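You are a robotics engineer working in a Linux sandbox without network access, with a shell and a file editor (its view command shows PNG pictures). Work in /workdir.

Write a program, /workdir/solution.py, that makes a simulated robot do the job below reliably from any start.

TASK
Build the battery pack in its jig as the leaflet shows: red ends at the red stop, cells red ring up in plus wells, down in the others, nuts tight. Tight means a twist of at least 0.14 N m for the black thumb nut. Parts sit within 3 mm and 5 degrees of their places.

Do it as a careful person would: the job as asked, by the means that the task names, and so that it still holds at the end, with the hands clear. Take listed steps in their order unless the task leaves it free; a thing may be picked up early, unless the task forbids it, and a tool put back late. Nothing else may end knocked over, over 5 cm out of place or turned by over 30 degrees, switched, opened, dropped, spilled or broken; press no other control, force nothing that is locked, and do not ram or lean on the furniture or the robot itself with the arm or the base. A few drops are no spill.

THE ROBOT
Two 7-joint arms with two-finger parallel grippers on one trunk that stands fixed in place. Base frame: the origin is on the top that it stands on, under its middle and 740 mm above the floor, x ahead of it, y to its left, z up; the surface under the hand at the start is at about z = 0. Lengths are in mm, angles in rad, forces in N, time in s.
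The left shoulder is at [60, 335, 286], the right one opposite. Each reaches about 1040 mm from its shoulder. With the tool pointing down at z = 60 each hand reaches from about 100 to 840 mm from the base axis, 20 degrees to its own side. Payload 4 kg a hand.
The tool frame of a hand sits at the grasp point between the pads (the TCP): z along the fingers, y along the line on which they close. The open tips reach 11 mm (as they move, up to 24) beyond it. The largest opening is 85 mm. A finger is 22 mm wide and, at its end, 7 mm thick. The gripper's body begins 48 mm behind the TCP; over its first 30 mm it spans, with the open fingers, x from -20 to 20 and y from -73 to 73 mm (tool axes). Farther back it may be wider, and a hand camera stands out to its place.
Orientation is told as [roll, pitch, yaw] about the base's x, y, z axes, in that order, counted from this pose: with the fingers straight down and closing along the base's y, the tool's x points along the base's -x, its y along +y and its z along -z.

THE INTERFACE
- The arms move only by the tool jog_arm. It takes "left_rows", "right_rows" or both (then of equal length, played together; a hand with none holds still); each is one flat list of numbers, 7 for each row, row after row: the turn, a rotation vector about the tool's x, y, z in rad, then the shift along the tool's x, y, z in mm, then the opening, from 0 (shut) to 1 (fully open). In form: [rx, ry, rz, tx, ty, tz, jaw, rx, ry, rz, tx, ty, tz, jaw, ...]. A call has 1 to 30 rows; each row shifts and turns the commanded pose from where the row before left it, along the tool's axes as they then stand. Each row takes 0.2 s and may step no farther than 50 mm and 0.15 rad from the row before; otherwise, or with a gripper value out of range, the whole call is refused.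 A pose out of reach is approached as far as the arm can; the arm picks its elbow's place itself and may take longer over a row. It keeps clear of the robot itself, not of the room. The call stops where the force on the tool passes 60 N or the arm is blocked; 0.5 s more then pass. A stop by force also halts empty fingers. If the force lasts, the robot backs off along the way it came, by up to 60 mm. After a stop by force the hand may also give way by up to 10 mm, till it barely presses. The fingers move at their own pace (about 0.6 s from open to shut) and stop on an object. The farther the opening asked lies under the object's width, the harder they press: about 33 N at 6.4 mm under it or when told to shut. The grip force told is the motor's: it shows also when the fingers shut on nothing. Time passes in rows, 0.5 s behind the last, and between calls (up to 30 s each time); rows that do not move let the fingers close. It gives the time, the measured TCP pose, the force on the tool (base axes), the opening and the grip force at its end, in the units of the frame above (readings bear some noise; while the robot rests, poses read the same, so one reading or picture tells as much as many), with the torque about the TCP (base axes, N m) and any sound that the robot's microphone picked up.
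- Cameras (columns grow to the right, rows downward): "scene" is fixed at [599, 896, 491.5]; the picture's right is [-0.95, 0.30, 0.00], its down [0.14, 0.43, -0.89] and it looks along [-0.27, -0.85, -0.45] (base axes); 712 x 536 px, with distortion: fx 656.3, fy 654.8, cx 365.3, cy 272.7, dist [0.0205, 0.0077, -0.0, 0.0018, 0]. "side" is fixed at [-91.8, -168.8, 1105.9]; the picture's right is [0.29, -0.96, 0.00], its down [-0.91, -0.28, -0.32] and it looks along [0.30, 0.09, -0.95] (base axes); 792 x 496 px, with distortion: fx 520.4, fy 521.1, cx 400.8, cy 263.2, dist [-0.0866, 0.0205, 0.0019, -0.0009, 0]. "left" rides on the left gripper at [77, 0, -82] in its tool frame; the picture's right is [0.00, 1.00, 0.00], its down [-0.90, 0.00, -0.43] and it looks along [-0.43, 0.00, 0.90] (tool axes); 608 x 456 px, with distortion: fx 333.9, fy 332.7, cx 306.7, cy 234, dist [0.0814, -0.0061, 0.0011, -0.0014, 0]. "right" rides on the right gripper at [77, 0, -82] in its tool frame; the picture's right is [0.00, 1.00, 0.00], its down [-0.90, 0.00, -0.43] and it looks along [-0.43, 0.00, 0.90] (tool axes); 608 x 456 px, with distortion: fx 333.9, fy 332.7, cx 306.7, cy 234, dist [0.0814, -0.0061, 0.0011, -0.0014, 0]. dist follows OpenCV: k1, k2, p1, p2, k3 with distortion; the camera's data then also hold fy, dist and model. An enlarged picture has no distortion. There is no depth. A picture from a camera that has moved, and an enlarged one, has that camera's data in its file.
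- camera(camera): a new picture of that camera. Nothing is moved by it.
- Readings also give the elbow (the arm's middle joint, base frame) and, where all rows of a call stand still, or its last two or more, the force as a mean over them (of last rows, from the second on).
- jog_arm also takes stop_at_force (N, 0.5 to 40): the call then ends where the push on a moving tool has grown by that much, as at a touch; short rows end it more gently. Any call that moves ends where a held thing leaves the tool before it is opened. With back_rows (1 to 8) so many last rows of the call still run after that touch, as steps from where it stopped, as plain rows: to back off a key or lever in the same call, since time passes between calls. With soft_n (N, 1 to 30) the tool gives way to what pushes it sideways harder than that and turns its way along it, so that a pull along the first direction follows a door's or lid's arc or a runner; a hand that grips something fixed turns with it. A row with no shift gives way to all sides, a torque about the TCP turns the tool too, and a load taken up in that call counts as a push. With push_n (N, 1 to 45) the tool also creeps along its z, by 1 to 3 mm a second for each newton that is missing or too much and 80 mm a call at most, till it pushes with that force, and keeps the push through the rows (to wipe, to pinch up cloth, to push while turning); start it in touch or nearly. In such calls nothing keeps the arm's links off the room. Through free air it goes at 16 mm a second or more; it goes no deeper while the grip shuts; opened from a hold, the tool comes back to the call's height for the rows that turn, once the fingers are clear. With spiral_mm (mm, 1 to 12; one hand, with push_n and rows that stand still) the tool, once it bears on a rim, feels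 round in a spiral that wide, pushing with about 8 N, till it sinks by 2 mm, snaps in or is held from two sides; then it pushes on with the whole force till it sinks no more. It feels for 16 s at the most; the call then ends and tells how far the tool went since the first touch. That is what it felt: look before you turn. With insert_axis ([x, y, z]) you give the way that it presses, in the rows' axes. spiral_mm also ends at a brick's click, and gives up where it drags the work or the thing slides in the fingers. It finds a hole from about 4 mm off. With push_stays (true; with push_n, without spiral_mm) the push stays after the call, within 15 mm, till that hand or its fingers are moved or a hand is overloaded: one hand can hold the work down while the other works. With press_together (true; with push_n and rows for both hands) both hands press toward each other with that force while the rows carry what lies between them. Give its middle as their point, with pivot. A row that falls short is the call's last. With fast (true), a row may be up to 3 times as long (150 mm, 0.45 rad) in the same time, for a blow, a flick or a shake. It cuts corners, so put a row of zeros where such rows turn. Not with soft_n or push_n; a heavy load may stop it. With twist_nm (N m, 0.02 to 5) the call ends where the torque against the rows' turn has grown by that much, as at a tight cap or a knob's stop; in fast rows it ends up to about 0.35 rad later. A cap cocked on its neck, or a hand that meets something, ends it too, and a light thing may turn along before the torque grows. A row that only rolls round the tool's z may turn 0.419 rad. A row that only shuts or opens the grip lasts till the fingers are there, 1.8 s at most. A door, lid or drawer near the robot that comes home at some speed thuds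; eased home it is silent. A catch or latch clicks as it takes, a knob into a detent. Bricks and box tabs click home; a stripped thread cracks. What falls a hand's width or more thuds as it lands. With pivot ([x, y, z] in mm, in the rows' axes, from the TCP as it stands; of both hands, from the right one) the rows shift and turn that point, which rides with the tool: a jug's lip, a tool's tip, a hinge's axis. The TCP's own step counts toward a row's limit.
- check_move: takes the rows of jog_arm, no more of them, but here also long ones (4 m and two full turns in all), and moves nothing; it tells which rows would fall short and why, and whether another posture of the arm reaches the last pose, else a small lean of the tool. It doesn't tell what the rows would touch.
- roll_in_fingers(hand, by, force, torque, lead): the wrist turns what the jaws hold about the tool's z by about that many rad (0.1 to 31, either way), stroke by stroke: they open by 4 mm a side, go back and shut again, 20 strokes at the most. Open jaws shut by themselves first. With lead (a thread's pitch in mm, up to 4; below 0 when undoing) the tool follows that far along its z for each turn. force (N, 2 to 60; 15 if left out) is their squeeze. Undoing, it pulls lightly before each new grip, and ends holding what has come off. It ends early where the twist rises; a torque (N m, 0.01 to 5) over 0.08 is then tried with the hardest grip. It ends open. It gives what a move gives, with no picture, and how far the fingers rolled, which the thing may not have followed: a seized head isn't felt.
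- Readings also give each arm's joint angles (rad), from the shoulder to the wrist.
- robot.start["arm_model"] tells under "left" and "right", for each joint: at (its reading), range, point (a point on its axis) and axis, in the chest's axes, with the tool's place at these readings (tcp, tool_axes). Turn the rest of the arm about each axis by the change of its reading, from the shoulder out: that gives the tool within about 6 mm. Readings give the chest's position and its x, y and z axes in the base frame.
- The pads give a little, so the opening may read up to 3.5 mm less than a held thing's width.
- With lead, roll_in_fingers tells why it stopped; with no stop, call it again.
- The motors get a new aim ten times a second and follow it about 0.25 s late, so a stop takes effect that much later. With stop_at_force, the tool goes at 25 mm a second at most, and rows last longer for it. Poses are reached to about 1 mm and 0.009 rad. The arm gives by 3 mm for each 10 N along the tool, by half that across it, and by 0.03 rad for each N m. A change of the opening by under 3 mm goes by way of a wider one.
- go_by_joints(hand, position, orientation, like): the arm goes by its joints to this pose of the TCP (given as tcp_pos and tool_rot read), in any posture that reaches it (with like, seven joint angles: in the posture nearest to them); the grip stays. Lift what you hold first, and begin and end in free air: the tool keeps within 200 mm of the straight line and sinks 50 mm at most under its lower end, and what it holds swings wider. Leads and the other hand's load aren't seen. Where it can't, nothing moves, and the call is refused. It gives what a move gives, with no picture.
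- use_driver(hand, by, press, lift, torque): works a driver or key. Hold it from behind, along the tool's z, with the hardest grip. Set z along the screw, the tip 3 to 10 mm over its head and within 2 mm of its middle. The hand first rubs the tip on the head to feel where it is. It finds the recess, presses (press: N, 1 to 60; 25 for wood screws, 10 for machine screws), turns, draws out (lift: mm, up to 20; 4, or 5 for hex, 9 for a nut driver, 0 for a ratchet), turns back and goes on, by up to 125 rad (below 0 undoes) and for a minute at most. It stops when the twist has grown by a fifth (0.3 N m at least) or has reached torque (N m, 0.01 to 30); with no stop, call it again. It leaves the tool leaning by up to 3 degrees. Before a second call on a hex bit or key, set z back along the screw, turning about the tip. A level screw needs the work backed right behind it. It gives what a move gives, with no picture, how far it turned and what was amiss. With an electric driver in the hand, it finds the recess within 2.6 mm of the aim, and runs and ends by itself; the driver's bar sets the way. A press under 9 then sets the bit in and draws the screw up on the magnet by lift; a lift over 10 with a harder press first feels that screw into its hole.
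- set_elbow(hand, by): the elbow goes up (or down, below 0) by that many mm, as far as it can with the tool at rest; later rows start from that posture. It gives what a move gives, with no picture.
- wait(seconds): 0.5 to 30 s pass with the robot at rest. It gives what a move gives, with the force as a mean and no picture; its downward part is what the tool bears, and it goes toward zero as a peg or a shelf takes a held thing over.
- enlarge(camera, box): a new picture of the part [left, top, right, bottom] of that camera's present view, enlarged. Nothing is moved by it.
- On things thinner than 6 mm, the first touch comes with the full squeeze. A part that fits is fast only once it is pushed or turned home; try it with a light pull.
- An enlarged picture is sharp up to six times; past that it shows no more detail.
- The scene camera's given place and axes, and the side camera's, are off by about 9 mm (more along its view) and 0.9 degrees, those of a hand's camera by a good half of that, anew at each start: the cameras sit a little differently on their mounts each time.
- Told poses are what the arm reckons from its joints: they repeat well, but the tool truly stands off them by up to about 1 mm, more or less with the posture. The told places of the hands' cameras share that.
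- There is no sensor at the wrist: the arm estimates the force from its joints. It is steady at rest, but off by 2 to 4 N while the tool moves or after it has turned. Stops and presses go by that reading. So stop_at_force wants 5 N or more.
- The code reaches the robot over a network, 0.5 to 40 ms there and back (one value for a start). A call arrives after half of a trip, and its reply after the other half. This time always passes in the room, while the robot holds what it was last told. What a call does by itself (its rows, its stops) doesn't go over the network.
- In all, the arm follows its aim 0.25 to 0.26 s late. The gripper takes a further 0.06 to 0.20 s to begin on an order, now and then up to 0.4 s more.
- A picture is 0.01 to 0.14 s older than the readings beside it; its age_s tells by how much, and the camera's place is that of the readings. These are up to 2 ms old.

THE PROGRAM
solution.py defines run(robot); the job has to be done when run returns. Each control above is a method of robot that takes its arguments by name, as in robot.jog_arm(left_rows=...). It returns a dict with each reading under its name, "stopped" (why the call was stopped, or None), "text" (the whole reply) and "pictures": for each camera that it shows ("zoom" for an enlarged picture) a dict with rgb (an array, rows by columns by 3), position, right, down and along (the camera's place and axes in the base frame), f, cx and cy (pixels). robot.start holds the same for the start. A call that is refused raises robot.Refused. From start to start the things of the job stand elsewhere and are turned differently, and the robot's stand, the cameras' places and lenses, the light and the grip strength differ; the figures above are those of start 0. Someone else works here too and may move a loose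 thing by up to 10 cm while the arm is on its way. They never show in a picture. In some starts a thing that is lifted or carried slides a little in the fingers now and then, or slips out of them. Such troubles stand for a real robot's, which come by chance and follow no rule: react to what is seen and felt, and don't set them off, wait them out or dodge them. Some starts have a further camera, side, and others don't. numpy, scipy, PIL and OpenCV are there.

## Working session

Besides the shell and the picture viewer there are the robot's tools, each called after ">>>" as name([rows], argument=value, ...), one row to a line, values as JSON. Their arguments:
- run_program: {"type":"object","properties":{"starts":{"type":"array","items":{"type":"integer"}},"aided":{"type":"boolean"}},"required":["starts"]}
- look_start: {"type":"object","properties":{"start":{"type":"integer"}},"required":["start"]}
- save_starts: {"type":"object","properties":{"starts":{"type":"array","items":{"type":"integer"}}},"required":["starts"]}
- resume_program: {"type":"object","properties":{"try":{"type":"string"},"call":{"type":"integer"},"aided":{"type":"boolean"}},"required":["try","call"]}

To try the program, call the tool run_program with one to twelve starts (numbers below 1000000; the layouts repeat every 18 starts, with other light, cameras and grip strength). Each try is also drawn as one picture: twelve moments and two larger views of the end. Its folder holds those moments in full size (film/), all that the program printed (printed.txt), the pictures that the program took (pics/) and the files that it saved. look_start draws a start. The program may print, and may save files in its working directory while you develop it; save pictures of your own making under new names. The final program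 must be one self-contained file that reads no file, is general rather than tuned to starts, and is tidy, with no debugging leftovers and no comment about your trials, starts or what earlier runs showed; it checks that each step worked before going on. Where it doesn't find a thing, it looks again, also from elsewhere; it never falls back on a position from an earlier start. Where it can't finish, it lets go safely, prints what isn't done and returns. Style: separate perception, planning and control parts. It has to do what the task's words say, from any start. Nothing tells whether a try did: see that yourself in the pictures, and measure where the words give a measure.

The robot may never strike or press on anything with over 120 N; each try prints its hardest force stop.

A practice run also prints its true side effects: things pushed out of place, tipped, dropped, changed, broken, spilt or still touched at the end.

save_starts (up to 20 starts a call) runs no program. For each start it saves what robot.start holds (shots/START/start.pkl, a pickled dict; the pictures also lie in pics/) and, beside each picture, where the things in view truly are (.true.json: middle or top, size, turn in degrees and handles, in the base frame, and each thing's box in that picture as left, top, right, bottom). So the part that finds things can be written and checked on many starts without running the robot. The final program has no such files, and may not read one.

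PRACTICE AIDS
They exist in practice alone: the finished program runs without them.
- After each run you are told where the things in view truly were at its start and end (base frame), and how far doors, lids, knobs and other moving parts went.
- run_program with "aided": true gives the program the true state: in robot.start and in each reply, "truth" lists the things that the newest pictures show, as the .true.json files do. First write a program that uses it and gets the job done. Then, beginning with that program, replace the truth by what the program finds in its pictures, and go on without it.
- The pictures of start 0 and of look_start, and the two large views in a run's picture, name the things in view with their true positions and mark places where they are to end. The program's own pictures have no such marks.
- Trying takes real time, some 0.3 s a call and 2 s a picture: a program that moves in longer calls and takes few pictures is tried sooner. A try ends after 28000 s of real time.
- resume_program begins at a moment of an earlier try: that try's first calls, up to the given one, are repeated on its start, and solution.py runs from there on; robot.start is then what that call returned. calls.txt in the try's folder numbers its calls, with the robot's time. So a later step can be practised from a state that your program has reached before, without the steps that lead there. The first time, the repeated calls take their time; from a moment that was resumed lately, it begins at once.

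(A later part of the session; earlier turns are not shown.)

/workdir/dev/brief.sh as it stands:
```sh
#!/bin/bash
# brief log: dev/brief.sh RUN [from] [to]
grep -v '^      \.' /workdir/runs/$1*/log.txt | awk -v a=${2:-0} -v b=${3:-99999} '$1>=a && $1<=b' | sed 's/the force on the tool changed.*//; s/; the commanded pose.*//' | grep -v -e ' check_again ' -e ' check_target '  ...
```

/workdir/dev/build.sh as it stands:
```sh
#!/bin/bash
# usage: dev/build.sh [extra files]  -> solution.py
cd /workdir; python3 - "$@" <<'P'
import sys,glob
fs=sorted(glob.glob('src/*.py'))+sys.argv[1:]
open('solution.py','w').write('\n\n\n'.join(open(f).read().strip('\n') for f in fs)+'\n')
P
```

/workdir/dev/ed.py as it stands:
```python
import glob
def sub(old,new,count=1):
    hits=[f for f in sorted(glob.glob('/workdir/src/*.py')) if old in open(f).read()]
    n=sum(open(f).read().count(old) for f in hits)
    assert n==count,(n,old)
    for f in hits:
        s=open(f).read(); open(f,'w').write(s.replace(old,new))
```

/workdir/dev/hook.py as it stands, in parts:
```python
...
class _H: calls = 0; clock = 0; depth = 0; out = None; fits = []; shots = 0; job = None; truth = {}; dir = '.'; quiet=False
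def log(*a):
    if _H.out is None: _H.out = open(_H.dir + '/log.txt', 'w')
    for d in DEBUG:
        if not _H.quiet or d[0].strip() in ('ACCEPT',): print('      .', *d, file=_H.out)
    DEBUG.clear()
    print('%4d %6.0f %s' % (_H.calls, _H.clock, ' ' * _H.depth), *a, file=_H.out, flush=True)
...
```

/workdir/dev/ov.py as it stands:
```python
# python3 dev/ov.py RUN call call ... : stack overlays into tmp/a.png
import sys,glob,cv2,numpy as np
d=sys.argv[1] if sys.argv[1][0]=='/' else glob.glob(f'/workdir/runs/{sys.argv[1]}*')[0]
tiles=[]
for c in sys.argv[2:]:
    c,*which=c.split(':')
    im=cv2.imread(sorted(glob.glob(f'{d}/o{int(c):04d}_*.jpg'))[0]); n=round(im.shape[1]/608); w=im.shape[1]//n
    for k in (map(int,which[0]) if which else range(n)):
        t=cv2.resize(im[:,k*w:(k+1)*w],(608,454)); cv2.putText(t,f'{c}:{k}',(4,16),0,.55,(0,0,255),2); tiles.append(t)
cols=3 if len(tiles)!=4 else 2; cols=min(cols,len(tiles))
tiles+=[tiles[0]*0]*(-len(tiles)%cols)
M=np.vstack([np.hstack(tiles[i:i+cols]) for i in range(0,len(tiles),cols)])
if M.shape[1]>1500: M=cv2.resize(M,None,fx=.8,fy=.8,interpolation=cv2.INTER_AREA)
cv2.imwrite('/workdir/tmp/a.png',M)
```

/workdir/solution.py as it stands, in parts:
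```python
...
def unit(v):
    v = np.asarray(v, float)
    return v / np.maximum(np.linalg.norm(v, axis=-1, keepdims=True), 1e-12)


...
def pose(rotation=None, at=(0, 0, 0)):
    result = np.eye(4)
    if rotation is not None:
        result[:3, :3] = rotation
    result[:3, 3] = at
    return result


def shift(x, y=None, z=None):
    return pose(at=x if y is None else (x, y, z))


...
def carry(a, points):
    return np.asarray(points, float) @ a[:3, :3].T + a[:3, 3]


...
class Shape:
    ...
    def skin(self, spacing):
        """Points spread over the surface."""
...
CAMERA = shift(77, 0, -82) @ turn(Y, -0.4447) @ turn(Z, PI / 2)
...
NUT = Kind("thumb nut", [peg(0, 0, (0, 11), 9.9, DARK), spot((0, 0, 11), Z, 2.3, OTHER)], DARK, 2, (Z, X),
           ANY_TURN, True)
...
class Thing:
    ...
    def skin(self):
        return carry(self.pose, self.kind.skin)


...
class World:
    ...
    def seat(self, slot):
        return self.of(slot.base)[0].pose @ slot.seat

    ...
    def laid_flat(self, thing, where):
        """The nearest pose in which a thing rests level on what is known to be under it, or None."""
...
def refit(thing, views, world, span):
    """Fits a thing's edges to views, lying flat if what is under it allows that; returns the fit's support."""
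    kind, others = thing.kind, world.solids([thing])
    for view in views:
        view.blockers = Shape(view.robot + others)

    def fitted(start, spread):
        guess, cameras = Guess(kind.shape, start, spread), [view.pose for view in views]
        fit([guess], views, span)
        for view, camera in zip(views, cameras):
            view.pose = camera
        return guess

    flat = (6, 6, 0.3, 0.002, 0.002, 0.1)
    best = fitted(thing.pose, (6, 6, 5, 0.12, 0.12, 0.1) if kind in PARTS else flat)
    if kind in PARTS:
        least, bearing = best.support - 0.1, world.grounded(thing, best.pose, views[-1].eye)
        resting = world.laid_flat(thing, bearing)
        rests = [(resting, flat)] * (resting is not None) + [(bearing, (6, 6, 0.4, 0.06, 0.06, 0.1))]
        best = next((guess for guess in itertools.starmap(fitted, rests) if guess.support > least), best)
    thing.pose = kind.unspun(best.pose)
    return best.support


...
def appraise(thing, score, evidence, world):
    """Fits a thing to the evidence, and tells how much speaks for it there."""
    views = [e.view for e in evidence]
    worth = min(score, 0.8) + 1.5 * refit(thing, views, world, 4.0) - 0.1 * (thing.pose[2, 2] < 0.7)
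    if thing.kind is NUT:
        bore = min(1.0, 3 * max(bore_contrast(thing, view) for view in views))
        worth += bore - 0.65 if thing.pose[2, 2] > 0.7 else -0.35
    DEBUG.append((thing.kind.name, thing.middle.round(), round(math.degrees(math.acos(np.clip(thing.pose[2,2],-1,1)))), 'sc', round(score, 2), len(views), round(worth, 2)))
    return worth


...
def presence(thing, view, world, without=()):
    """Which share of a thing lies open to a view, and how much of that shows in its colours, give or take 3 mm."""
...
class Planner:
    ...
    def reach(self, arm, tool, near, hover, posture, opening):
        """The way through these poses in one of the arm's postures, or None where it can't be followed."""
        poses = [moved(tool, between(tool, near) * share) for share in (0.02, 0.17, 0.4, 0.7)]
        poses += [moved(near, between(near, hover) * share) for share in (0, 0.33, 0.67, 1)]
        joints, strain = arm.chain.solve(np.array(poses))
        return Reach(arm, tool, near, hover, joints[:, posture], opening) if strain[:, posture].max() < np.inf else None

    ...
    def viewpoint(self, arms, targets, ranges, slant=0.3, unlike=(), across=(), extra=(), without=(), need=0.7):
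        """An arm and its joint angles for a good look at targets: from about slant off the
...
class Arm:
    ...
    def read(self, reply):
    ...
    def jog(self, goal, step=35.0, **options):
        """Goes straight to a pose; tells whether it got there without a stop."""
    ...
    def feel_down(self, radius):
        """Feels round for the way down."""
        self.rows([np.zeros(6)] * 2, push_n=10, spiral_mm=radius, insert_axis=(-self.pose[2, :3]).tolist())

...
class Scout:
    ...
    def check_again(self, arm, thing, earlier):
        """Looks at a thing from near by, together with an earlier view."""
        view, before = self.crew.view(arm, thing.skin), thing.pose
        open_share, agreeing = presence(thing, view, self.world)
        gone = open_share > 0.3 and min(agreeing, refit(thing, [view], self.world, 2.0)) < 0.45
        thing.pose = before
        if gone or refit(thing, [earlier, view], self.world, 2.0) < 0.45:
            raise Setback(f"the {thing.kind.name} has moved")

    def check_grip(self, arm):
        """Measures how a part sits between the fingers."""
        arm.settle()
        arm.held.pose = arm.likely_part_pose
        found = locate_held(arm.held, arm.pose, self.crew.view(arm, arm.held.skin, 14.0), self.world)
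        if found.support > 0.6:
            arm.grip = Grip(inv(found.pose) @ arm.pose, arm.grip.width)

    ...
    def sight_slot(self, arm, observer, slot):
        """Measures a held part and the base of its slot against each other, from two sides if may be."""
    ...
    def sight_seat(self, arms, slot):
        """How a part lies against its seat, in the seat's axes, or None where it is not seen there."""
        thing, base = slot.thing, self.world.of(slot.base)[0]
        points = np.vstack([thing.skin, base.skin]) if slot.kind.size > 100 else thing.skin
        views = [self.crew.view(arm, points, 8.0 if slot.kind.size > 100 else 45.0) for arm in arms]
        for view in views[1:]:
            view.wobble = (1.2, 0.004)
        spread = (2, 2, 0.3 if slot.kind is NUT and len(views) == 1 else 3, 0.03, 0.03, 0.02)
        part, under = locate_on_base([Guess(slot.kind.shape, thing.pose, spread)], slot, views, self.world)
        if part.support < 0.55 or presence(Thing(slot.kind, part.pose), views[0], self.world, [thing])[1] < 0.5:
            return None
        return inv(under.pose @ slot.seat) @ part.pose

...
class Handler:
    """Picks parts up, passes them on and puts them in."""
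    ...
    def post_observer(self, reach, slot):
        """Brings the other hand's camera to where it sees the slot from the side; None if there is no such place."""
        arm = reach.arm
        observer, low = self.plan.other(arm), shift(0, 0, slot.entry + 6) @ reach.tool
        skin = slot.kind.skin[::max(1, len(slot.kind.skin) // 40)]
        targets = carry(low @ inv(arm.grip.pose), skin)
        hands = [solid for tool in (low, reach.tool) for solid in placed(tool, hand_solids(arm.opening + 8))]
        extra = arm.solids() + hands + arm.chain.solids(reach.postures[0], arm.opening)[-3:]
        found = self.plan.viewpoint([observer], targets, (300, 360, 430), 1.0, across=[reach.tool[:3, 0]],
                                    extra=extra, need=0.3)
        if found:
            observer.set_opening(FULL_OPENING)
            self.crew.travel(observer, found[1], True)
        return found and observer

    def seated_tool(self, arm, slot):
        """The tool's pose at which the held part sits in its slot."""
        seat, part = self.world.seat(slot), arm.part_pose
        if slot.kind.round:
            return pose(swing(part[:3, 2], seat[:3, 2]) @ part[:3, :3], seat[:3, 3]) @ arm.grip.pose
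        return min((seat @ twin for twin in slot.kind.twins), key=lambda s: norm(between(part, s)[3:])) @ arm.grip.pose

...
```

```bash
cd /workdir && W=200 dev/brief.sh 016_start24 785 870; grep -a "^ *82[0-9]\|^      \." runs/016_start24/log.txt | tail -32 | head -14 | cut -c1-160;  python3 dev/ov.py 016_start24 187 $(ls runs/016_start24/o08[2-3]*check_[ta]* | sed 's/.*\/o\(....\).*/\1/' | tr '\n' ' ') && echo ok
```

```text
 795   1076      fit sup 0.82/86 [ -0.   -0.1  -0.   -0.1  -0.1 -31.6] cam [ 0.  0.  0. -0.  0.  0.]
 795   1076      -> thumb nut@[66.9 42.1  5.4]^0
 798   1079      fit sup 0.77/179 [ -0.2  -0.5  -0.1   0.2  -0.3 -64.7] cam [ 0.1  0.1  0.1 -0.1  0.   0.1]
 798   1079      -> thumb nut@[66.7 41.9  5.3]^0
 802   1084      shut 18.9 of 20.0
 807   1088      fit sup 1.00/78 [-0.4  0.1  1.  -4.5 -6.   0. ] cam [ 0. -0. -0. -0. -0.  0.]
 807   1088  set_down right[ 506. -103.   29.]/30 op34
 820   1104  pick thumb nut@[ 500.4 -100.4    5.4]^0 right[ 500. -100.   27.]/0 op42
 824   1108      fit sup 0.91/93 [-0.  -0.1  0.  -0.  -0.  16.2] cam [ 0.  0. -0.  0. -0. -0.]
 824   1108      -> thumb nut@[ 500.  -101.2    5.4]^0
 827   1111      fit sup 0.68/128 [-1.2 -0.4 -0.1 12.3 64.6 92.2] cam [-0.1 -0.1  0.1 -0.2  0.3  0.1]
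 827   1111      -> thumb nut@[ 499.4 -101.2    7.5]^18
 827   1111  SETBACK the thumb nut has to be taken in another way | pick < fetch
 828   1115  pick thumb nut@[ 499.4 -101.2    7.5]^18 left[ 506. -100.   28.]/18 op42
 833   1126      fit sup 0.89/91 [  0.   -0.    0.    0.3  -0.  -17.1] cam [-0.   0.  -0.  -0.1  0.   0. ]
 833   1126      -> thumb nut@[ 501.7 -100.1    5.4]^0
 836   1129      fit sup 0.88/200 [ 0.4 -0.  -0.   0.1  0.2 13.5] cam [ 0.1 -0.   0.1 -0.  -0.3 -0. ]
 836   1129      -> thumb nut@[ 501.5 -100.1    5.4]^0
 840   1136      shut 18.4 of 20.0
 845   1141      fit sup 1.00/71 [ 1.5  0.2 -1.1 -2.7  6.9  0. ] cam [-0.  0.  0.  0.  0.  0.]
 845   1141  insert left[ 345. -118.  140.]/0 op28 the nut at the white end
 849   1154      fit sup 0.94/66 [  0.5  -0.2   0.4 -25.3 -18.9   0. ] cam [-0. -0. -0. -0.  0.  0.]
 855   1157      fit sup 0.97/118 [ 0.1 -0.   0.1 18.4 17.7  0.1] sup 0.89/749 [ 0.9 -1.1  0.2  2.2 -0.   0. ] cam [ 0.5  0.6  1.1 -5.2 -2.6  0.9]
 860   1161      fit sup 0.78/97 [ 0.  -0.1  0.1 -1.2  0.4 -0. ] sup 0.88/651 [ 0.   0.1 -0.1  1.   0.   0.2] cam [-0.2  0.3  0.2 -1.1 -0.1 -1.2]
 865   1165      fit sup 0.85/104 [-0.5  0.8 -0.9  7.2  7.2  0.1] sup 0.87/634 [-0.1 -0.1  0.   3.2  0.  -0.3] cam [ 0.6  0.8  1.1 -5.9 -1.   0.1]
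 867   1170      height over seat 2.6 [-1.3  0.4  1.2]
      . held pack cover [  0.6  -0.1   0.3   1.7 -17.9   0. ] 1.0 0.97
      . held pack cover [-0.6  0.1 -0.3  7.5  5.3  0.2] 0.98 0.99
      . thumb nut [117. -22.  11.] 0 sc 0.82 1 2.27
      . thumb nut [119. -25.  17.] 100 sc 0.78 1 1.39
      . thumb nut [117. -22.  11.] 0 sc 0.72 1 2.35
      . held thumb nut [ -1.5  -0.7   2.2  -5.9 -34.8   3.2] 0.96 1.0
      . thumb nut [442. -41.   5.] 0 sc 0.56 1 2.15
      . thumb nut [442. -41.  10.] 90 sc 0.58 1 1.03
      . thumb nut [442. -41.   5.] 0 sc 0.51 1 2.13
      . held thumb nut [-1.8 -0.1  0.5  3.4 43.  -0.2] 0.87 1.0
      . held thumb nut [-0.4  0.2 -0.2  4.3  0.7 -0.2] 0.9 1.0
      . thumb nut [67. 42.  5.] 0 sc 0.64 1 2.22
      . thumb nut [68. 44. 11.] 95 sc 0.76 1 1.23
      . thumb nut [67. 42.  5.] 0 sc 0.51 1 2.09
ok
```

View /workdir/tmp/a.png

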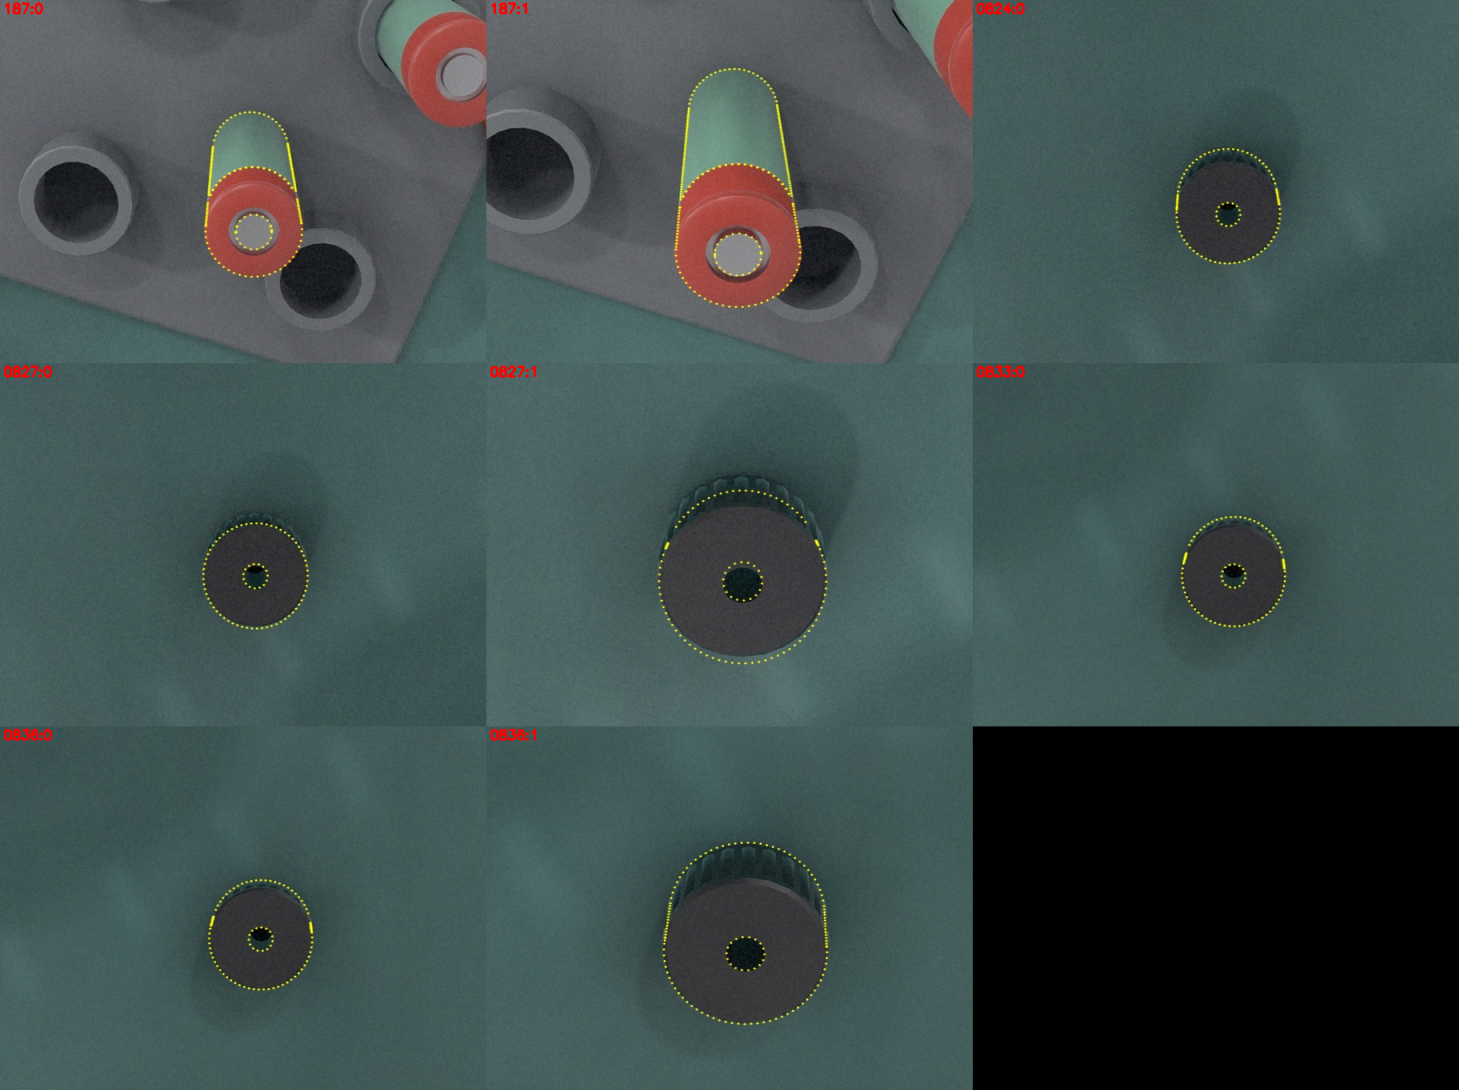

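```bash
cd /workdir && python3 - <<'P'
exec(open('dev/ed.py').read())
sub('''        resting = world.laid_flat(thing, bearing)
        rests = [(resting, flat)] * (resting is not None) + [(bearing, (6, 6, 0.4, 0.06, 0.06, 0.1))]
''','''        rests = [(rest, flat) for start in (bearing, thing.pose) if (rest := world.laid_flat(thing, start)) is not None]
        rests = rests[:1] + [(bearing, (6, 6, 0.4, 0.06, 0.06, 0.1))]
''')
sub('''    worth = min(score, 0.8) + 1.5 * refit(thing, views, world, 4.0) - 0.1 * (thing.pose[2, 2] < 0.7)
''','''    worth = min(score, 0.8) + 1.5 * refit(thing, views, world, 4.0) - 0.15 * (thing.pose[2, 2] < 0.7)
    worth -= 0.08 * max(0, -2 - thing.skin[:, 2].min())
''')
sub("refit(thing, [earlier, view], self.world, 2.0) < 0.45:","refit(thing, [earlier, view], self.world, 2.0) < 0.36:")
sub('''        found = self.plan.viewpoint([observer], targets, (300, 360, 430), 1.0, across=[reach.tool[:3, 0]],
                                    extra=extra, need=0.3)
''','''        unsure = unit(targets.mean(0) - carry(low, CAMERA[:3, 3])) if slot.kind is NUT else reach.tool[:3, 0]
        found = self.plan.viewpoint([observer], targets, (300, 360, 430), 1.0, across=[unsure], extra=extra, need=0.3)
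''')
sub('''        if part.support < 0.55 or presence(''','''        least = 0.68 if slot.kind is NUT else 0.55
        if part.support < least or presence(''')
P
cat >> dev/hook.py <<'P'
if os.path.exists('/workdir/dev/nutexp'):
    _low2 = Handler.lower
    def lower2(s, arm, slot, feel):
        if slot.kind is NUT and not getattr(_H, 'nutexp', 0) and slot.name.endswith('white end'):
            _H.nutexp = 1; top = arm.pose.copy(); seat = s.seated_tool(arm, slot)
            rep = lambda w: log('   EXP', w, ((arm.pose[:3, 3] - seat[:3, 3]) @ top[:3, :3] * [1, 1, -1]).round(1), arm.force, arm.opening, arm.stopped)
            for dx, dy in ((0, 0), (1, 0), (-1, 0), (2, 0), (-2, 0), (0, 2), (0, -3), (3, 2)):
                arm.jog(top @ shift(dx, dy, 0), 5); arm.jog(top @ shift(dx, dy, 0), 5)
                arm.jog(shift(0, 0, seat[2, 3] - 4 - arm.pose[2, 3]) @ arm.pose, 1.5, stop_at_force=8); rep(f'down {dx} {dy}')
                arm.feel_down(4); rep('   felt')
                arm.jog(shift(0, 0, top[2, 3] - arm.pose[2, 3]) @ arm.pose, 3)
                s.scout.check_grip(arm) if 0 else None
            arm.jog(top, 5); s.scout.sight_slot(arm, None, slot); arm.jog(shift(0, 0, slot.entry + 4) @ s.seated_tool(arm, slot), 5)
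        return _low2(s, arm, slot, feel)
    Handler.lower = lower2
P
touch dev/nutexp; dev/build.sh dev/hook.py; python3 -c "import ast;ast.parse(open('solution.py').read())"
```

```text
(no output)
```

>>> run_program(starts=[27,34])

```text
start 27: the program ran to its end; ended at 1865 s after 1181 calls; force stops 0; side effects: none; picture: runs/017_start27/film.png
truly, at the start (base frame, mm): cell case middle [422.0, -176.0, 60.0], turned 121.0 degrees; white cell frame middle [442.0, 130.0, 14.0], turned -55.0 degrees; green balance board middle [292.0, -93.0, 23.0], turned 84.0 degrees; blue pack cover middle [150.0, -128.0, 15.0], turned -32.0 degrees; red-ringed cell middle [323.0, 531.0, 41.0], turned -110.0 degrees; red-ringed cell middle [357.0, 466.0, 41.0], turned 169.0 degrees; red-ringed cell middle [364.0, 363.0, 14.0], turned 8.0 degrees; red-ringed cell middle [407.0, 546.0, 41.0], turned 146.0 degrees; red-ringed cell middle [439.0, 500.0, 41.0], turned 16.0 degrees; red-ringed cell middle [435.0, 265.0, 35.0], turned 121.0 degrees; orange cell link middle [423.0, 323.0, 7.0], turned -161.0 degrees; orange cell link middle [402.0, 403.0, 13.0], turned -3.0 degrees; orange cell link middle [225.0, 391.0, 7.0], turned 85.0 degrees; black thumb nut middle [282.0, 577.0, 12.0], turned 53.0 degrees; black thumb nut middle [152.0, 353.0, 6.0], turned 101.0 degrees; pack parts holder middle [326.0, -97.0, 9.0], turned -96.0 degrees
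truly, at the end (base frame, mm): cell case middle [391.0, 191.0, 41.0], turned -119.0 degrees; white cell frame middle [408.0, 181.0, 41.0], turned -120.0 degrees; green balance board middle [435.0, 165.0, 33.0], turned -124.0 degrees; blue pack cover middle [437.0, 165.0, 33.0], turned 55.0 degrees; red-ringed cell middle [388.0, 207.0, 40.0], turned 63.0 degrees; red-ringed cell middle [401.0, 229.0, 40.0], turned 61.0 degrees; red-ringed cell middle [413.0, 250.0, 40.0], turned 61.0 degrees; red-ringed cell middle [363.0, 164.0, 41.0], turned -120.0 degrees; red-ringed cell middle [375.0, 185.0, 40.0], turned -119.0 degrees; red-ringed cell middle [350.0, 142.0, 41.0], turned 60.0 degrees; orange cell link middle [398.0, 131.0, 31.0], turned 56.0 degrees; orange cell link middle [418.0, 182.0, 7.0], turned 70.0 degrees; orange cell link middle [454.0, 224.0, 7.0], turned -126.0 degrees; black thumb nut middle [231.0, 86.0, 9.0], turned 93.0 degrees; black thumb nut middle [480.0, 140.0, 6.0], turned -55.0 degrees
a cell, ring down, in well 6: the cell slipped from the right hand
the nut at the white end: the thumb nut is not seen clearly over its place
the nut at the white end: the thumb nut is not seen clearly over its place
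the nut at the white end: the thumb nut is not seen clearly over its place
the nut at the white end: the thumb nut has slid in the fingers
the nut at the white end: the thumb nut lies otherwise than it seemed
the nut at the white end: the thumb nut is not seen clearly over its place
the nut at the white end: the thumb nut is not seen clearly over its place
the nut at the white end: the thumb nut is not seen clearly over its place
the nut at the white end: no hand can take the thumb nut
the nut at the white end: the thumb nut is not seen clearly over its place
the nut at the white end: the thumb nut is not seen clearly over its place
the nut at the white end: the thumb nut is not seen clearly over its place
the nut at the white end: the thumb nut is not seen clearly over its place
the nut at the white end: the thumb nut is not seen clearly over its place
UNDONE ['the nut at the white end', 'tightening the nut at the red end', 'tightening the nut at the white end'] clock 1864.7

start 34: the program ran to its end; ended at 1526 s after 991 calls; force stops 0; side effects: none; picture: runs/017_start34/film.png
truly, at the start (base frame, mm): cell case middle [451.0, -237.0, 60.0], turned 63.0 degrees; white cell frame middle [341.0, 163.0, 17.0], turned -170.0 degrees; green balance board middle [315.0, -138.0, 23.0], turned 77.0 degrees; blue pack cover middle [196.0, -132.0, 16.0], turned 38.0 degrees; red-ringed cell middle [331.0, 607.0, 41.0], turned -140.0 degrees; red-ringed cell middle [326.0, 532.0, 41.0], turned 9.0 degrees; red-ringed cell middle [281.0, 488.0, 41.0], turned -59.0 degrees; red-ringed cell middle [535.0, 566.0, 11.0], turned 75.0 degrees; red-ringed cell middle [579.0, 423.0, 35.0], turned -44.0 degrees; red-ringed cell middle [280.0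, 255.0, 35.0], turned -89.0 degrees; orange cell link middle [434.0, 446.0, 13.0], turned -18.0 degrees; orange cell link middle [486.0, 228.0, 7.0], turned -110.0 degrees; orange cell link middle [259.0, 34.0, 7.0], turned -172.0 degrees; black thumb nut middle [215.0, 655.0, 9.0], turned 83.0 degrees; black thumb nut middle [186.0, 517.0, 12.0], turned -7.0 degrees; pack parts holder middle [348.0, -145.0, 9.0], turned -103.0 degrees
truly, at the end (base frame, mm): cell case middle [360.0, 190.0, 62.0], turned -90.0 degrees; white cell frame middle [360.0, 189.0, 77.0], turned -90.0 degrees; green balance board middle [360.0, 189.0, 101.0], turned -90.0 degrees; blue pack cover middle [360.0, 189.0, 99.0], turned 90.0 degrees; red-ringed cell middle [360.0, 152.0, 47.0], turned 118.0 degrees; red-ringed cell middle [360.0, 227.0, 47.0], turned -54.0 degrees; red-ringed cell middle [360.0, 252.0, 47.0], turned -65.0 degrees; red-ringed cell middle [360.0, 202.0, 47.0], turned -123.0 degrees; red-ringed cell middle [360.0, 177.0, 47.0], turned -33.0 degrees; red-ringed cell middle [360.0, 127.0, 47.0], turned -124.0 degrees; orange cell link middle [360.0, 239.0, 89.0], turned -89.0 degrees; orange cell link middle [361.0, 139.0, 89.0], turned -90.0 degrees; orange cell link middle [361.0, 190.0, 89.0], turned -90.0 degrees; black thumb nut middle [360.0, 274.0, 119.0], turned 25.0 degrees; black thumb nut middle [351.0, -38.0, 12.0], turned -61.0 degrees
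a cell, ring down, in well 6: the cell has slid in the fingers
the nut at the white end: the thumb nut lies otherwise than it seemed
the nut at the white end: the thumb nut lies otherwise than it seemed
the nut at the white end: the thumb nut lies otherwise than it seemed
UNDONE [] clock 1525.9
```

```bash
cd /workdir; python3 dev/odd.py 017 | cut -c1-250 | head -90; grep -a EXP runs/017*/log.txt | cut -c1-220
```

```text
== 017_start27
      find frame:r DOWN case:r > cell:l
152 230 (check_again) fit sup 0.55/253 [ -0. 0. -0.1 0.2 1.3 -50.7] cam [-0.1 -0.1 0.1 -0.2 0.1 0.1] 
      > cell:l > cell:l > cell:l H
289 401 (check_grip) fit sup 0.46/71 [ 3.7 -2.4 0.2 18.2 -0.2 80. ] cam [-0. 0. -0. 0. -0. -0.] 
      > cell:l H
347 488 (check_grip) fit sup 0.36/54 [ 0.8 -1.5 0.2 -15.9 3.2 13.4] cam [-0. 0. 0. -0. -0. -0.] 
      > cell^87:l H >
417 587  ! go_by_joints stopped (right hand): the held thing left the tool } 
417 587  SETBACK the cell slipped from the right hand | after < swing_to < swing_to < <genexpr> < travel < insert < deliver | insert right[360. 253.  83.]/0 op29 a cell, ring down, in well 6
      find cell^90:r H > frame:l > link:l > link:l >
599 842  height over seat 2.2 [-0.8 0.3 0.8] 
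      link^90:l/30 DOWN link^85:r/25 DOWN link:l > board:l > cover:l > nut:l >
832 1166  height over seat 1.8 [-1. 0.7 0.8] 
      nut:r/30 DOWN nut:r >
938 1412  ! jog_arm stopped in row 2 (right hand): it sank and bears again, or is held from two sides } 
943 1429  ! jog_arm stopped in row 2 (right hand): it sank and bears again, or is held from two sides } 
948 1432 (sight_slot) fit sup 0.51/60 [ -0. 0.3 0.5 -16. -3.9 1.2] sup 0.15/45 [-0.2 -0.5 -0.2 -0. 0. 6.9] cam [ 0. 0. 0. 0. -0. -0.] 
948 1432  SETBACK the thumb nut is not seen clearly over its place | sight_slot < lower2 < insert < deliver | insert right[360. 275. 138.]/1 op28 the nut at the white end
      >
953 1457 (check_grip) fit sup 0.27/20 [ 2.1 2.9 2.6 124.7 -74. -0.1] cam [-0. 0. -0. 0. 0. -0.] 
959 1460 (sight_slot) fit sup 0.41/51 [ -1.5 -3.4 -3.4 -40.2 25.1 0.2] sup 0.17/144 [ 0. -0.2 0. 0.2 0.2 2.2] cam [-0.7 -0.2 -0.1 -0.1 0.3 -2.2] 
959 1460  SETBACK the thumb nut is not seen clearly over its place | sight_slot < align < insert < deliver | insert right[361. 275. 138.]/2 op28 the nut at the white end
      >
965 1503 (check_grip) fit sup 0.42/8 [-1. -1. 0.7 4.1 -3.9 4.8] cam [ 0. 0. -0. 0. -0. 0.] 
971 1507 (sight_slot) fit sup 0.39/52 [-0. 1.4 1.9 10.4 1.5 -0.4] sup 0.17/106 [-0.1 0.2 0.1 0. 0.1 -0.8] cam [-0.1 0.3 0.8 3.7 0.2 -0.2] 
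971 1507  SETBACK the thumb nut is not seen clearly over its place | sight_slot < align < insert < deliver | insert right[361. 275. 138.]/2 op28 the nut at the white end
      >
980 1555  SETBACK the thumb nut has slid in the fingers | insert < deliver | insert right[361. 272. 138.]/2 op28 the nut at the white end
      DOWN nut^27:r/27
997 1578  SETBACK the thumb nut lies otherwise than it seemed | renewed < pick < fetch | pick thumb nut@[480.2 117.3   9. ]^27 right[479. 127.  28.]/27 op42
      nut:l >
1024 1616 (sight_slot) fit sup 0.97/142 [-0. 0. -0. -0.1 0.6 0. ] sup 0.15/99 [-0. 0.4 -0. 0.2 -0.1 1.1] cam [-0. -0.2 0. -0. 0. -0.1] 
1024 1616  SETBACK the thumb nut is not seen clearly over its place | sight_slot < align < insert < deliver | insert left[361. 272. 137.]/3 op28 the nut at the white end
      >
1036 1642 (sight_slot) fit sup 0.98/138 [ 0. 0. -0. 0.2 0.6 0. ] sup 0.12/85 [-0.1 1.1 0.2 0.2 0.1 3.2] cam [ 0.2 -0.6 0.5 -0.3 -0.2 -0.6] 
1036 1642  SETBACK the thumb nut is not seen clearly over its place | sight_slot < align < insert < deliver | insert left[361. 272. 137.]/2 op28 the nut at the white end
      >
1048 1664 (sight_slot) fit sup 0.98/126 [-0. 0.1 -0.1 0.6 1.3 0.1] sup 0.13/122 [-0. -0. 0.2 0.1 0.1 -0.6] cam [-0.2 -0.2 -0. -0. 0.5 0.4] 
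1048 1664  SETBACK the thumb nut is not seen clearly over its place | sight_slot < align < insert < deliver | insert left[361. 273. 137.]/2 op28 the nut at the white end
      DOWN look_at
1065 1694  SETBACK no hand can take the thumb nut | fetch | look_at thumb nut@[480.7 137.9  -1.8]^7
      nut:r >
1096 1741 (sight_slot) fit sup 0.92/136 [-0. 0.1 -0.1 2.6 2.9 0.1] sup 0.21/143 [0.7 0.9 0.1 0.2 0.1 9.1] cam [-0.6 1. 0.4 -0.5 -0.1 0.1] 
1096 1741  SETBACK the thumb nut is not seen clearly over its place | sight_slot < align < insert < deliver | insert right[361. 272. 138.]/3 op28 the nut at the white end
      >
1106 1751 (sight_slot) fit sup 0.91/135 [-0. 0. -0.1 -1. 0.9 0. ] sup 0.19/101 [ 0.7 1.1 0.4 -0. 0.3 11. ] cam [ 0. 1.5 0. -1.3 -1.2 -0.2] 
1106 1751  SETBACK the thumb nut is not seen clearly over its place | sight_slot < align < insert < deliver | insert right[361. 272. 138.]/3 op28 the nut at the white end
      >
1116 1767 (sight_slot) fit sup 0.95/144 [-0. -0. -0. -3.5 -1.3 0.2] sup 0.12/145 [-0.4 0.2 0. -0. -0. 3.2] cam [-0.2 0.1 0.1 0.3 -0. -0.3] 
1116 1767  SETBACK the thumb nut is not seen clearly over its place | sight_slot < align < insert < deliver | insert right[362. 274. 138.]/3 op28 the nut at the white end
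      DOWN nut:r >
1158 1827 (sight_slot) fit sup 0.99/141 [-0. -0. -0. -3.5 0.7 0.1] sup 0.12/121 [-0.1 0.1 -0.3 -0. 0.2 -1.2] cam [ 0.5 0.9 0.2 -0.5 -0.2 0.1] 
1158 1827  SETBACK the thumb nut is not seen clearly over its place | sight_slot < align < insert < deliver | insert right[361. 274. 137.]/2 op28 the nut at the white end
      >
1166 1837 (sight_slot) fit sup 0.93/131 [-0. -0.1 -0.1 -4. 0.4 0.1] sup 0.13/121 [-0.2 -0.5 -0.3 -0.1 -0. -1.5] cam [ 0.4 0.7 0.1 -0.4 0. 0.2] 
1166 1837  SETBACK the thumb nut is not seen clearly over its place | sight_slot < align < insert < deliver | insert right[361. 274. 137.]/2 op28 the nut at the white end
      DOWN
1181 1865  END ['the nut at the white end', 'tightening the nut at the red end', 'tightening the nut at the white end'] cpu 313 
== 017_start34
      find find frame:r DOWN case:r >
213 312  height over seat 7.5 [ 0.2 -2.7 1.9] 
      cell:r > cell:l > cell:l
327 452 (check_again) fit sup 0.54/253 [ 0.4 -0.2 -0.1 -3.7 -8.6 -47.7] cam [-0. -0. 0. -0.1 -0.1 -0. ] 
336 462 (check_grip) fit sup 0.69/97 [ 0.8 -0.2 -4.6 -4.5 3.2 0.1] cam [-0. -0. 0. -0. -0. -0.] 
      > cell:l H > cell^90:l H > cell:l H >
533 768 (check_grip) fit sup 0.83/202 [ -0.3 5.1 4.5 -30.8 -6.7 0.3] cam [ 0. -0. -0. -0. -0. 0.] 
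533 768  SETBACK the cell has slid in the fingers | insert < deliver | insert right[359. 253.  84.]/0 op29 a cell, ring down, in well 6
      >
538 787 (check_grip) fit sup 0.82/194 [ -0.3 3.8 -2.5 -41.7 5.7 -0.4] cam [ 0. -0. 0. -0. -0. -0.] 
      frame:l > link:l >
635 921  height over seat 2.6 [-1.5 0.3 -0.7] 
      link:l > link:l > board:l > cover:l > nut:l/15 DOWN nut:l >
871 1226  height over seat 1.4 [ 0.6 2.4 -0.2] 
      nut^91:l/46
884 1243 (check_target) fit sup 0.52/33 [ -0.1 0.5 0. 52.4 -57.5 61.8] cam [ 0. -0. -0. -0. 0. -0.] 
884 1243  SETBACK the thumb nut lies otherwise than it seemed | renewed < pick < fetch | pick thumb nut@[218. 652.  16.]^91 left[231. 657.  33.]/46 op42
      nut^80:l/50
890 1258 (check_target) fit sup 0.48/53 [ -1.9 1.3 -0. 28.2 -132.6 98. ] cam [ 0. -0. 0. -0. 0. -0.] 
890 1258  SETBACK the thumb nut lies otherwise than it seemed | renewed < pick < fetch | pick thumb nut@[220.8 657.5  16. ]^80 left[199. 658.  28.]/50 op42
      nut:l
899 1273  SETBACK the thumb nut lies otherwise than it seemed | renewed < pick < fetch | pick thumb nut@[212.8 655.9  11.3]^6 left[211. 655.  32.]/6 op42
      nut^31:l/31 >
958 1428  ! jog_arm stopped in row 2 (left hand): it sank and bears again, or is held from two sides } 
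963 1441  ! jog_arm stopped in row 2 (left hand): it sank and bears again, or is held from two sides } 
978 1486 (sight_slot) fit sup 0.55/72 [ -0. 0.7 1.2 -53.6 -8.4 3.2] sup 0.50/116 [-0.2 0.1 2.1 0.8 -0.2 -3. ] cam [ 0. -0. -0. 0. 0. 0.] 
980 1506  height over seat 4.6 [-1.1 1.2 2.8] 
989 1514 (sight_seat) fit sup 0.90/98 [ 0.4 -0.3 -4.5 -64.3 -20.7 -0. ] sup 0.95/408 [ -1. -0.8 0.2 -0.2 -0.4 -11. ] cam [-0.1 -0.2 -0.4 -2.9 -0.2 -1.6] 
991 1526  END [] cpu 270 
runs/017_start27/log.txt: 907   1267      EXP down 0 0 [-0.3  0.4  2.2] [-0.8  0.1  0.9] 19.5 stopped in row 11 (right hand): the force on the tool changed by as much as was asked; the commanded pose now lies on the row'
runs/017_start27/log.txt: 908   1284      EXP    felt [ 2.6 -0.1  0.3] [ 1.1 -5.2  6.2] 18.3 None
runs/017_start27/log.txt: 912   1290      EXP down 1 0 [ 2.6 -0.4  1.3] [-0.5 -4.5 -1.7] 18.3 None
runs/017_start27/log.txt: 913   1307      EXP    felt [ 5.7  0.1 -0.6] [ -3.5 -10.6  10.8] 18.3 None
runs/017_start27/log.txt: 917   1313      EXP down -1 0 [0.9 0.3 2.4] [-0.1 -0.1 -0.8] 18.3 None
runs/017_start27/log.txt: 918   1330      EXP    felt [ 7.6  0.9 -2.2] [ -3.8 -12.4   8.9] 18.3 None
runs/017_start27/log.txt: 922   1336      EXP down 2 0 [ 2.6 -0.6  0.5] [ 1.1 -3.1 -1. ] 18.3 None
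runs/017_start27/log.txt: 923   1354      EXP    felt [ 8.9 -0.8 -3.8] [ -1. -11.  10.] 18.3 None
runs/017_start27/log.txt: 927   1361      EXP down -2 0 [ 2.  -0.1 -0.4] [1.9 7.8 2.5] 18.3 None
runs/017_start27/log.txt: 928   1378      EXP    felt [ 9.8 -0.5 -5.5] [ 1.  -8.4  7. ] 18.3 None
runs/017_start27/log.txt: 932   1384      EXP down 0 2 [-0.3  2.3 11.4] [-1.  -0.8  0.6] 18.3 stopped in row 7 (right hand): the force on the tool changed by as much as was asked; the commanded pose now lies on the row's
runs/017_start27/log.txt: 933   1401      EXP    felt [-3.9  0.2 10.5] [ 2.5 -0.4  7.9] 18.3 None
runs/017_start27/log.txt: 937   1405      EXP down 0 -3 [-0.3 -2.3 10.1] [0.2 0.4 0.1] 18.3 stopped in row 6 (right hand): the force on the tool changed by as much as was asked; the commanded pose now lies on the row's l
runs/017_start27/log.txt: 938   1412      EXP    felt [ 5.2 -0.6 -5.2] [-0.8 -1.9 -0.3] 18.3 stopped in row 2 (right hand): it sank and bears again, or is held from two sides; the commanded pose is now the measured one
runs/017_start27/log.txt: 942   1417      EXP down 3 2 [ 1.5  0.9 10.3] [-1.6  2.4 -0.5] 18.3 stopped in row 6 (right hand): the force on the tool changed by as much as was asked; the commanded pose now lies on the row's
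runs/017_start27/log.txt: 943   1429      EXP    felt [ 5.3  0.8 -4.8] [ 0.1  0.2 -0.6] 18.3 stopped in row 2 (right hand): it sank and bears again, or is held from two sides; the commanded pose is now the measured one
runs/017_start34/log.txt: 937   1326      EXP down 0 0 [-0.5  0.3  1.5] [-0.8  0.2  1.2] 18.4 stopped in row 10 (left hand): the force on the tool changed by as much as was asked; the commanded pose now lies on the row's
runs/017_start34/log.txt: 938   1343      EXP    felt [ 3.2 -4.1 -0.1] [ 4.1 -7.6  9.4] 18.4 None
runs/017_start34/log.txt: 942   1350      EXP down 1 0 [-0.1  0.1 -0.1] [0.5 0.  1.1] 18.4 stopped in row 11 (left hand): the force on the tool changed by as much as was asked; the commanded pose now lies on the row's li
runs/017_start34/log.txt: 943   1367      EXP    felt [-1.1  4.  -1.6] [-2.6  4.4  8.9] 18.4 None
runs/017_start34/log.txt: 947   1373      EXP down -1 0 [-0.7 -0.1 -2.3] [-0.1  1.8  3. ] 18.4 None
runs/017_start34/log.txt: 948   1390      EXP    felt [ 0.7  4.2 -3.3] [-2.1  1.2  6.4] 18.4 None
runs/017_start34/log.txt: 952   1396      EXP down 2 0 [ 0.6  0.  -3.5] [ 0.1 -0.7  0.7] 18.4 None
runs/017_start34/log.txt: 953   1413      EXP    felt [-1.  -0.2 -3.3] [ 1.5 10.9  6.2] 18.4 None
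runs/017_start34/log.txt: 957   1419      EXP down -2 0 [-2.5 -0.3 -1.1] [-0.8 -0.2  2.3] 18.4 stopped in row 11 (left hand): the force on the tool changed by as much as was asked; the commanded pose now lies on the row'
runs/017_start34/log.txt: 958   1428      EXP    felt [ 1.7 -1.1 -3.5] [ 0.8 -5.5  1.1] 18.4 stopped in row 2 (left hand): it sank and bears again, or is held from two sides; the commanded pose is now the measured one
runs/017_start34/log.txt: 962   1434      EXP down 0 2 [-0.2  1.1 -3.5] [-0.8  1.2  3.4] 18.4 None
runs/017_start34/log.txt: 963   1441      EXP    felt [ 1.   0.6 -3.5] [-1.4 -3.   0.7] 18.4 stopped in row 2 (left hand): it sank and bears again, or is held from two sides; the commanded pose is now the measured one
runs/017_start34/log.txt: 967   1446      EXP down 0 -3 [-1.1 -2.9 13.6] [1.3 1.3 0.8] 18.4 stopped in row 4 (left hand): the force on the tool changed by as much as was asked; the commanded pose now lies on the row's li
runs/017_start34/log.txt: 968   1463      EXP    felt [-4.4 -6.  12.8] [ 5.1 -5.2  7.9] 18.4 None
runs/017_start34/log.txt: 972   1467      EXP down 3 2 [ 1.8  0.7 12.7] [-1.3 -0.5  2.9] 18.4 stopped in row 4 (left hand): the force on the tool changed by as much as was asked; the commanded pose now lies on the row's 
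runs/017_start34/log.txt: 973   1484      EXP    felt [ 2.4  0.6 12. ] [-1.8  4.2  7.8] 18.4 None
```

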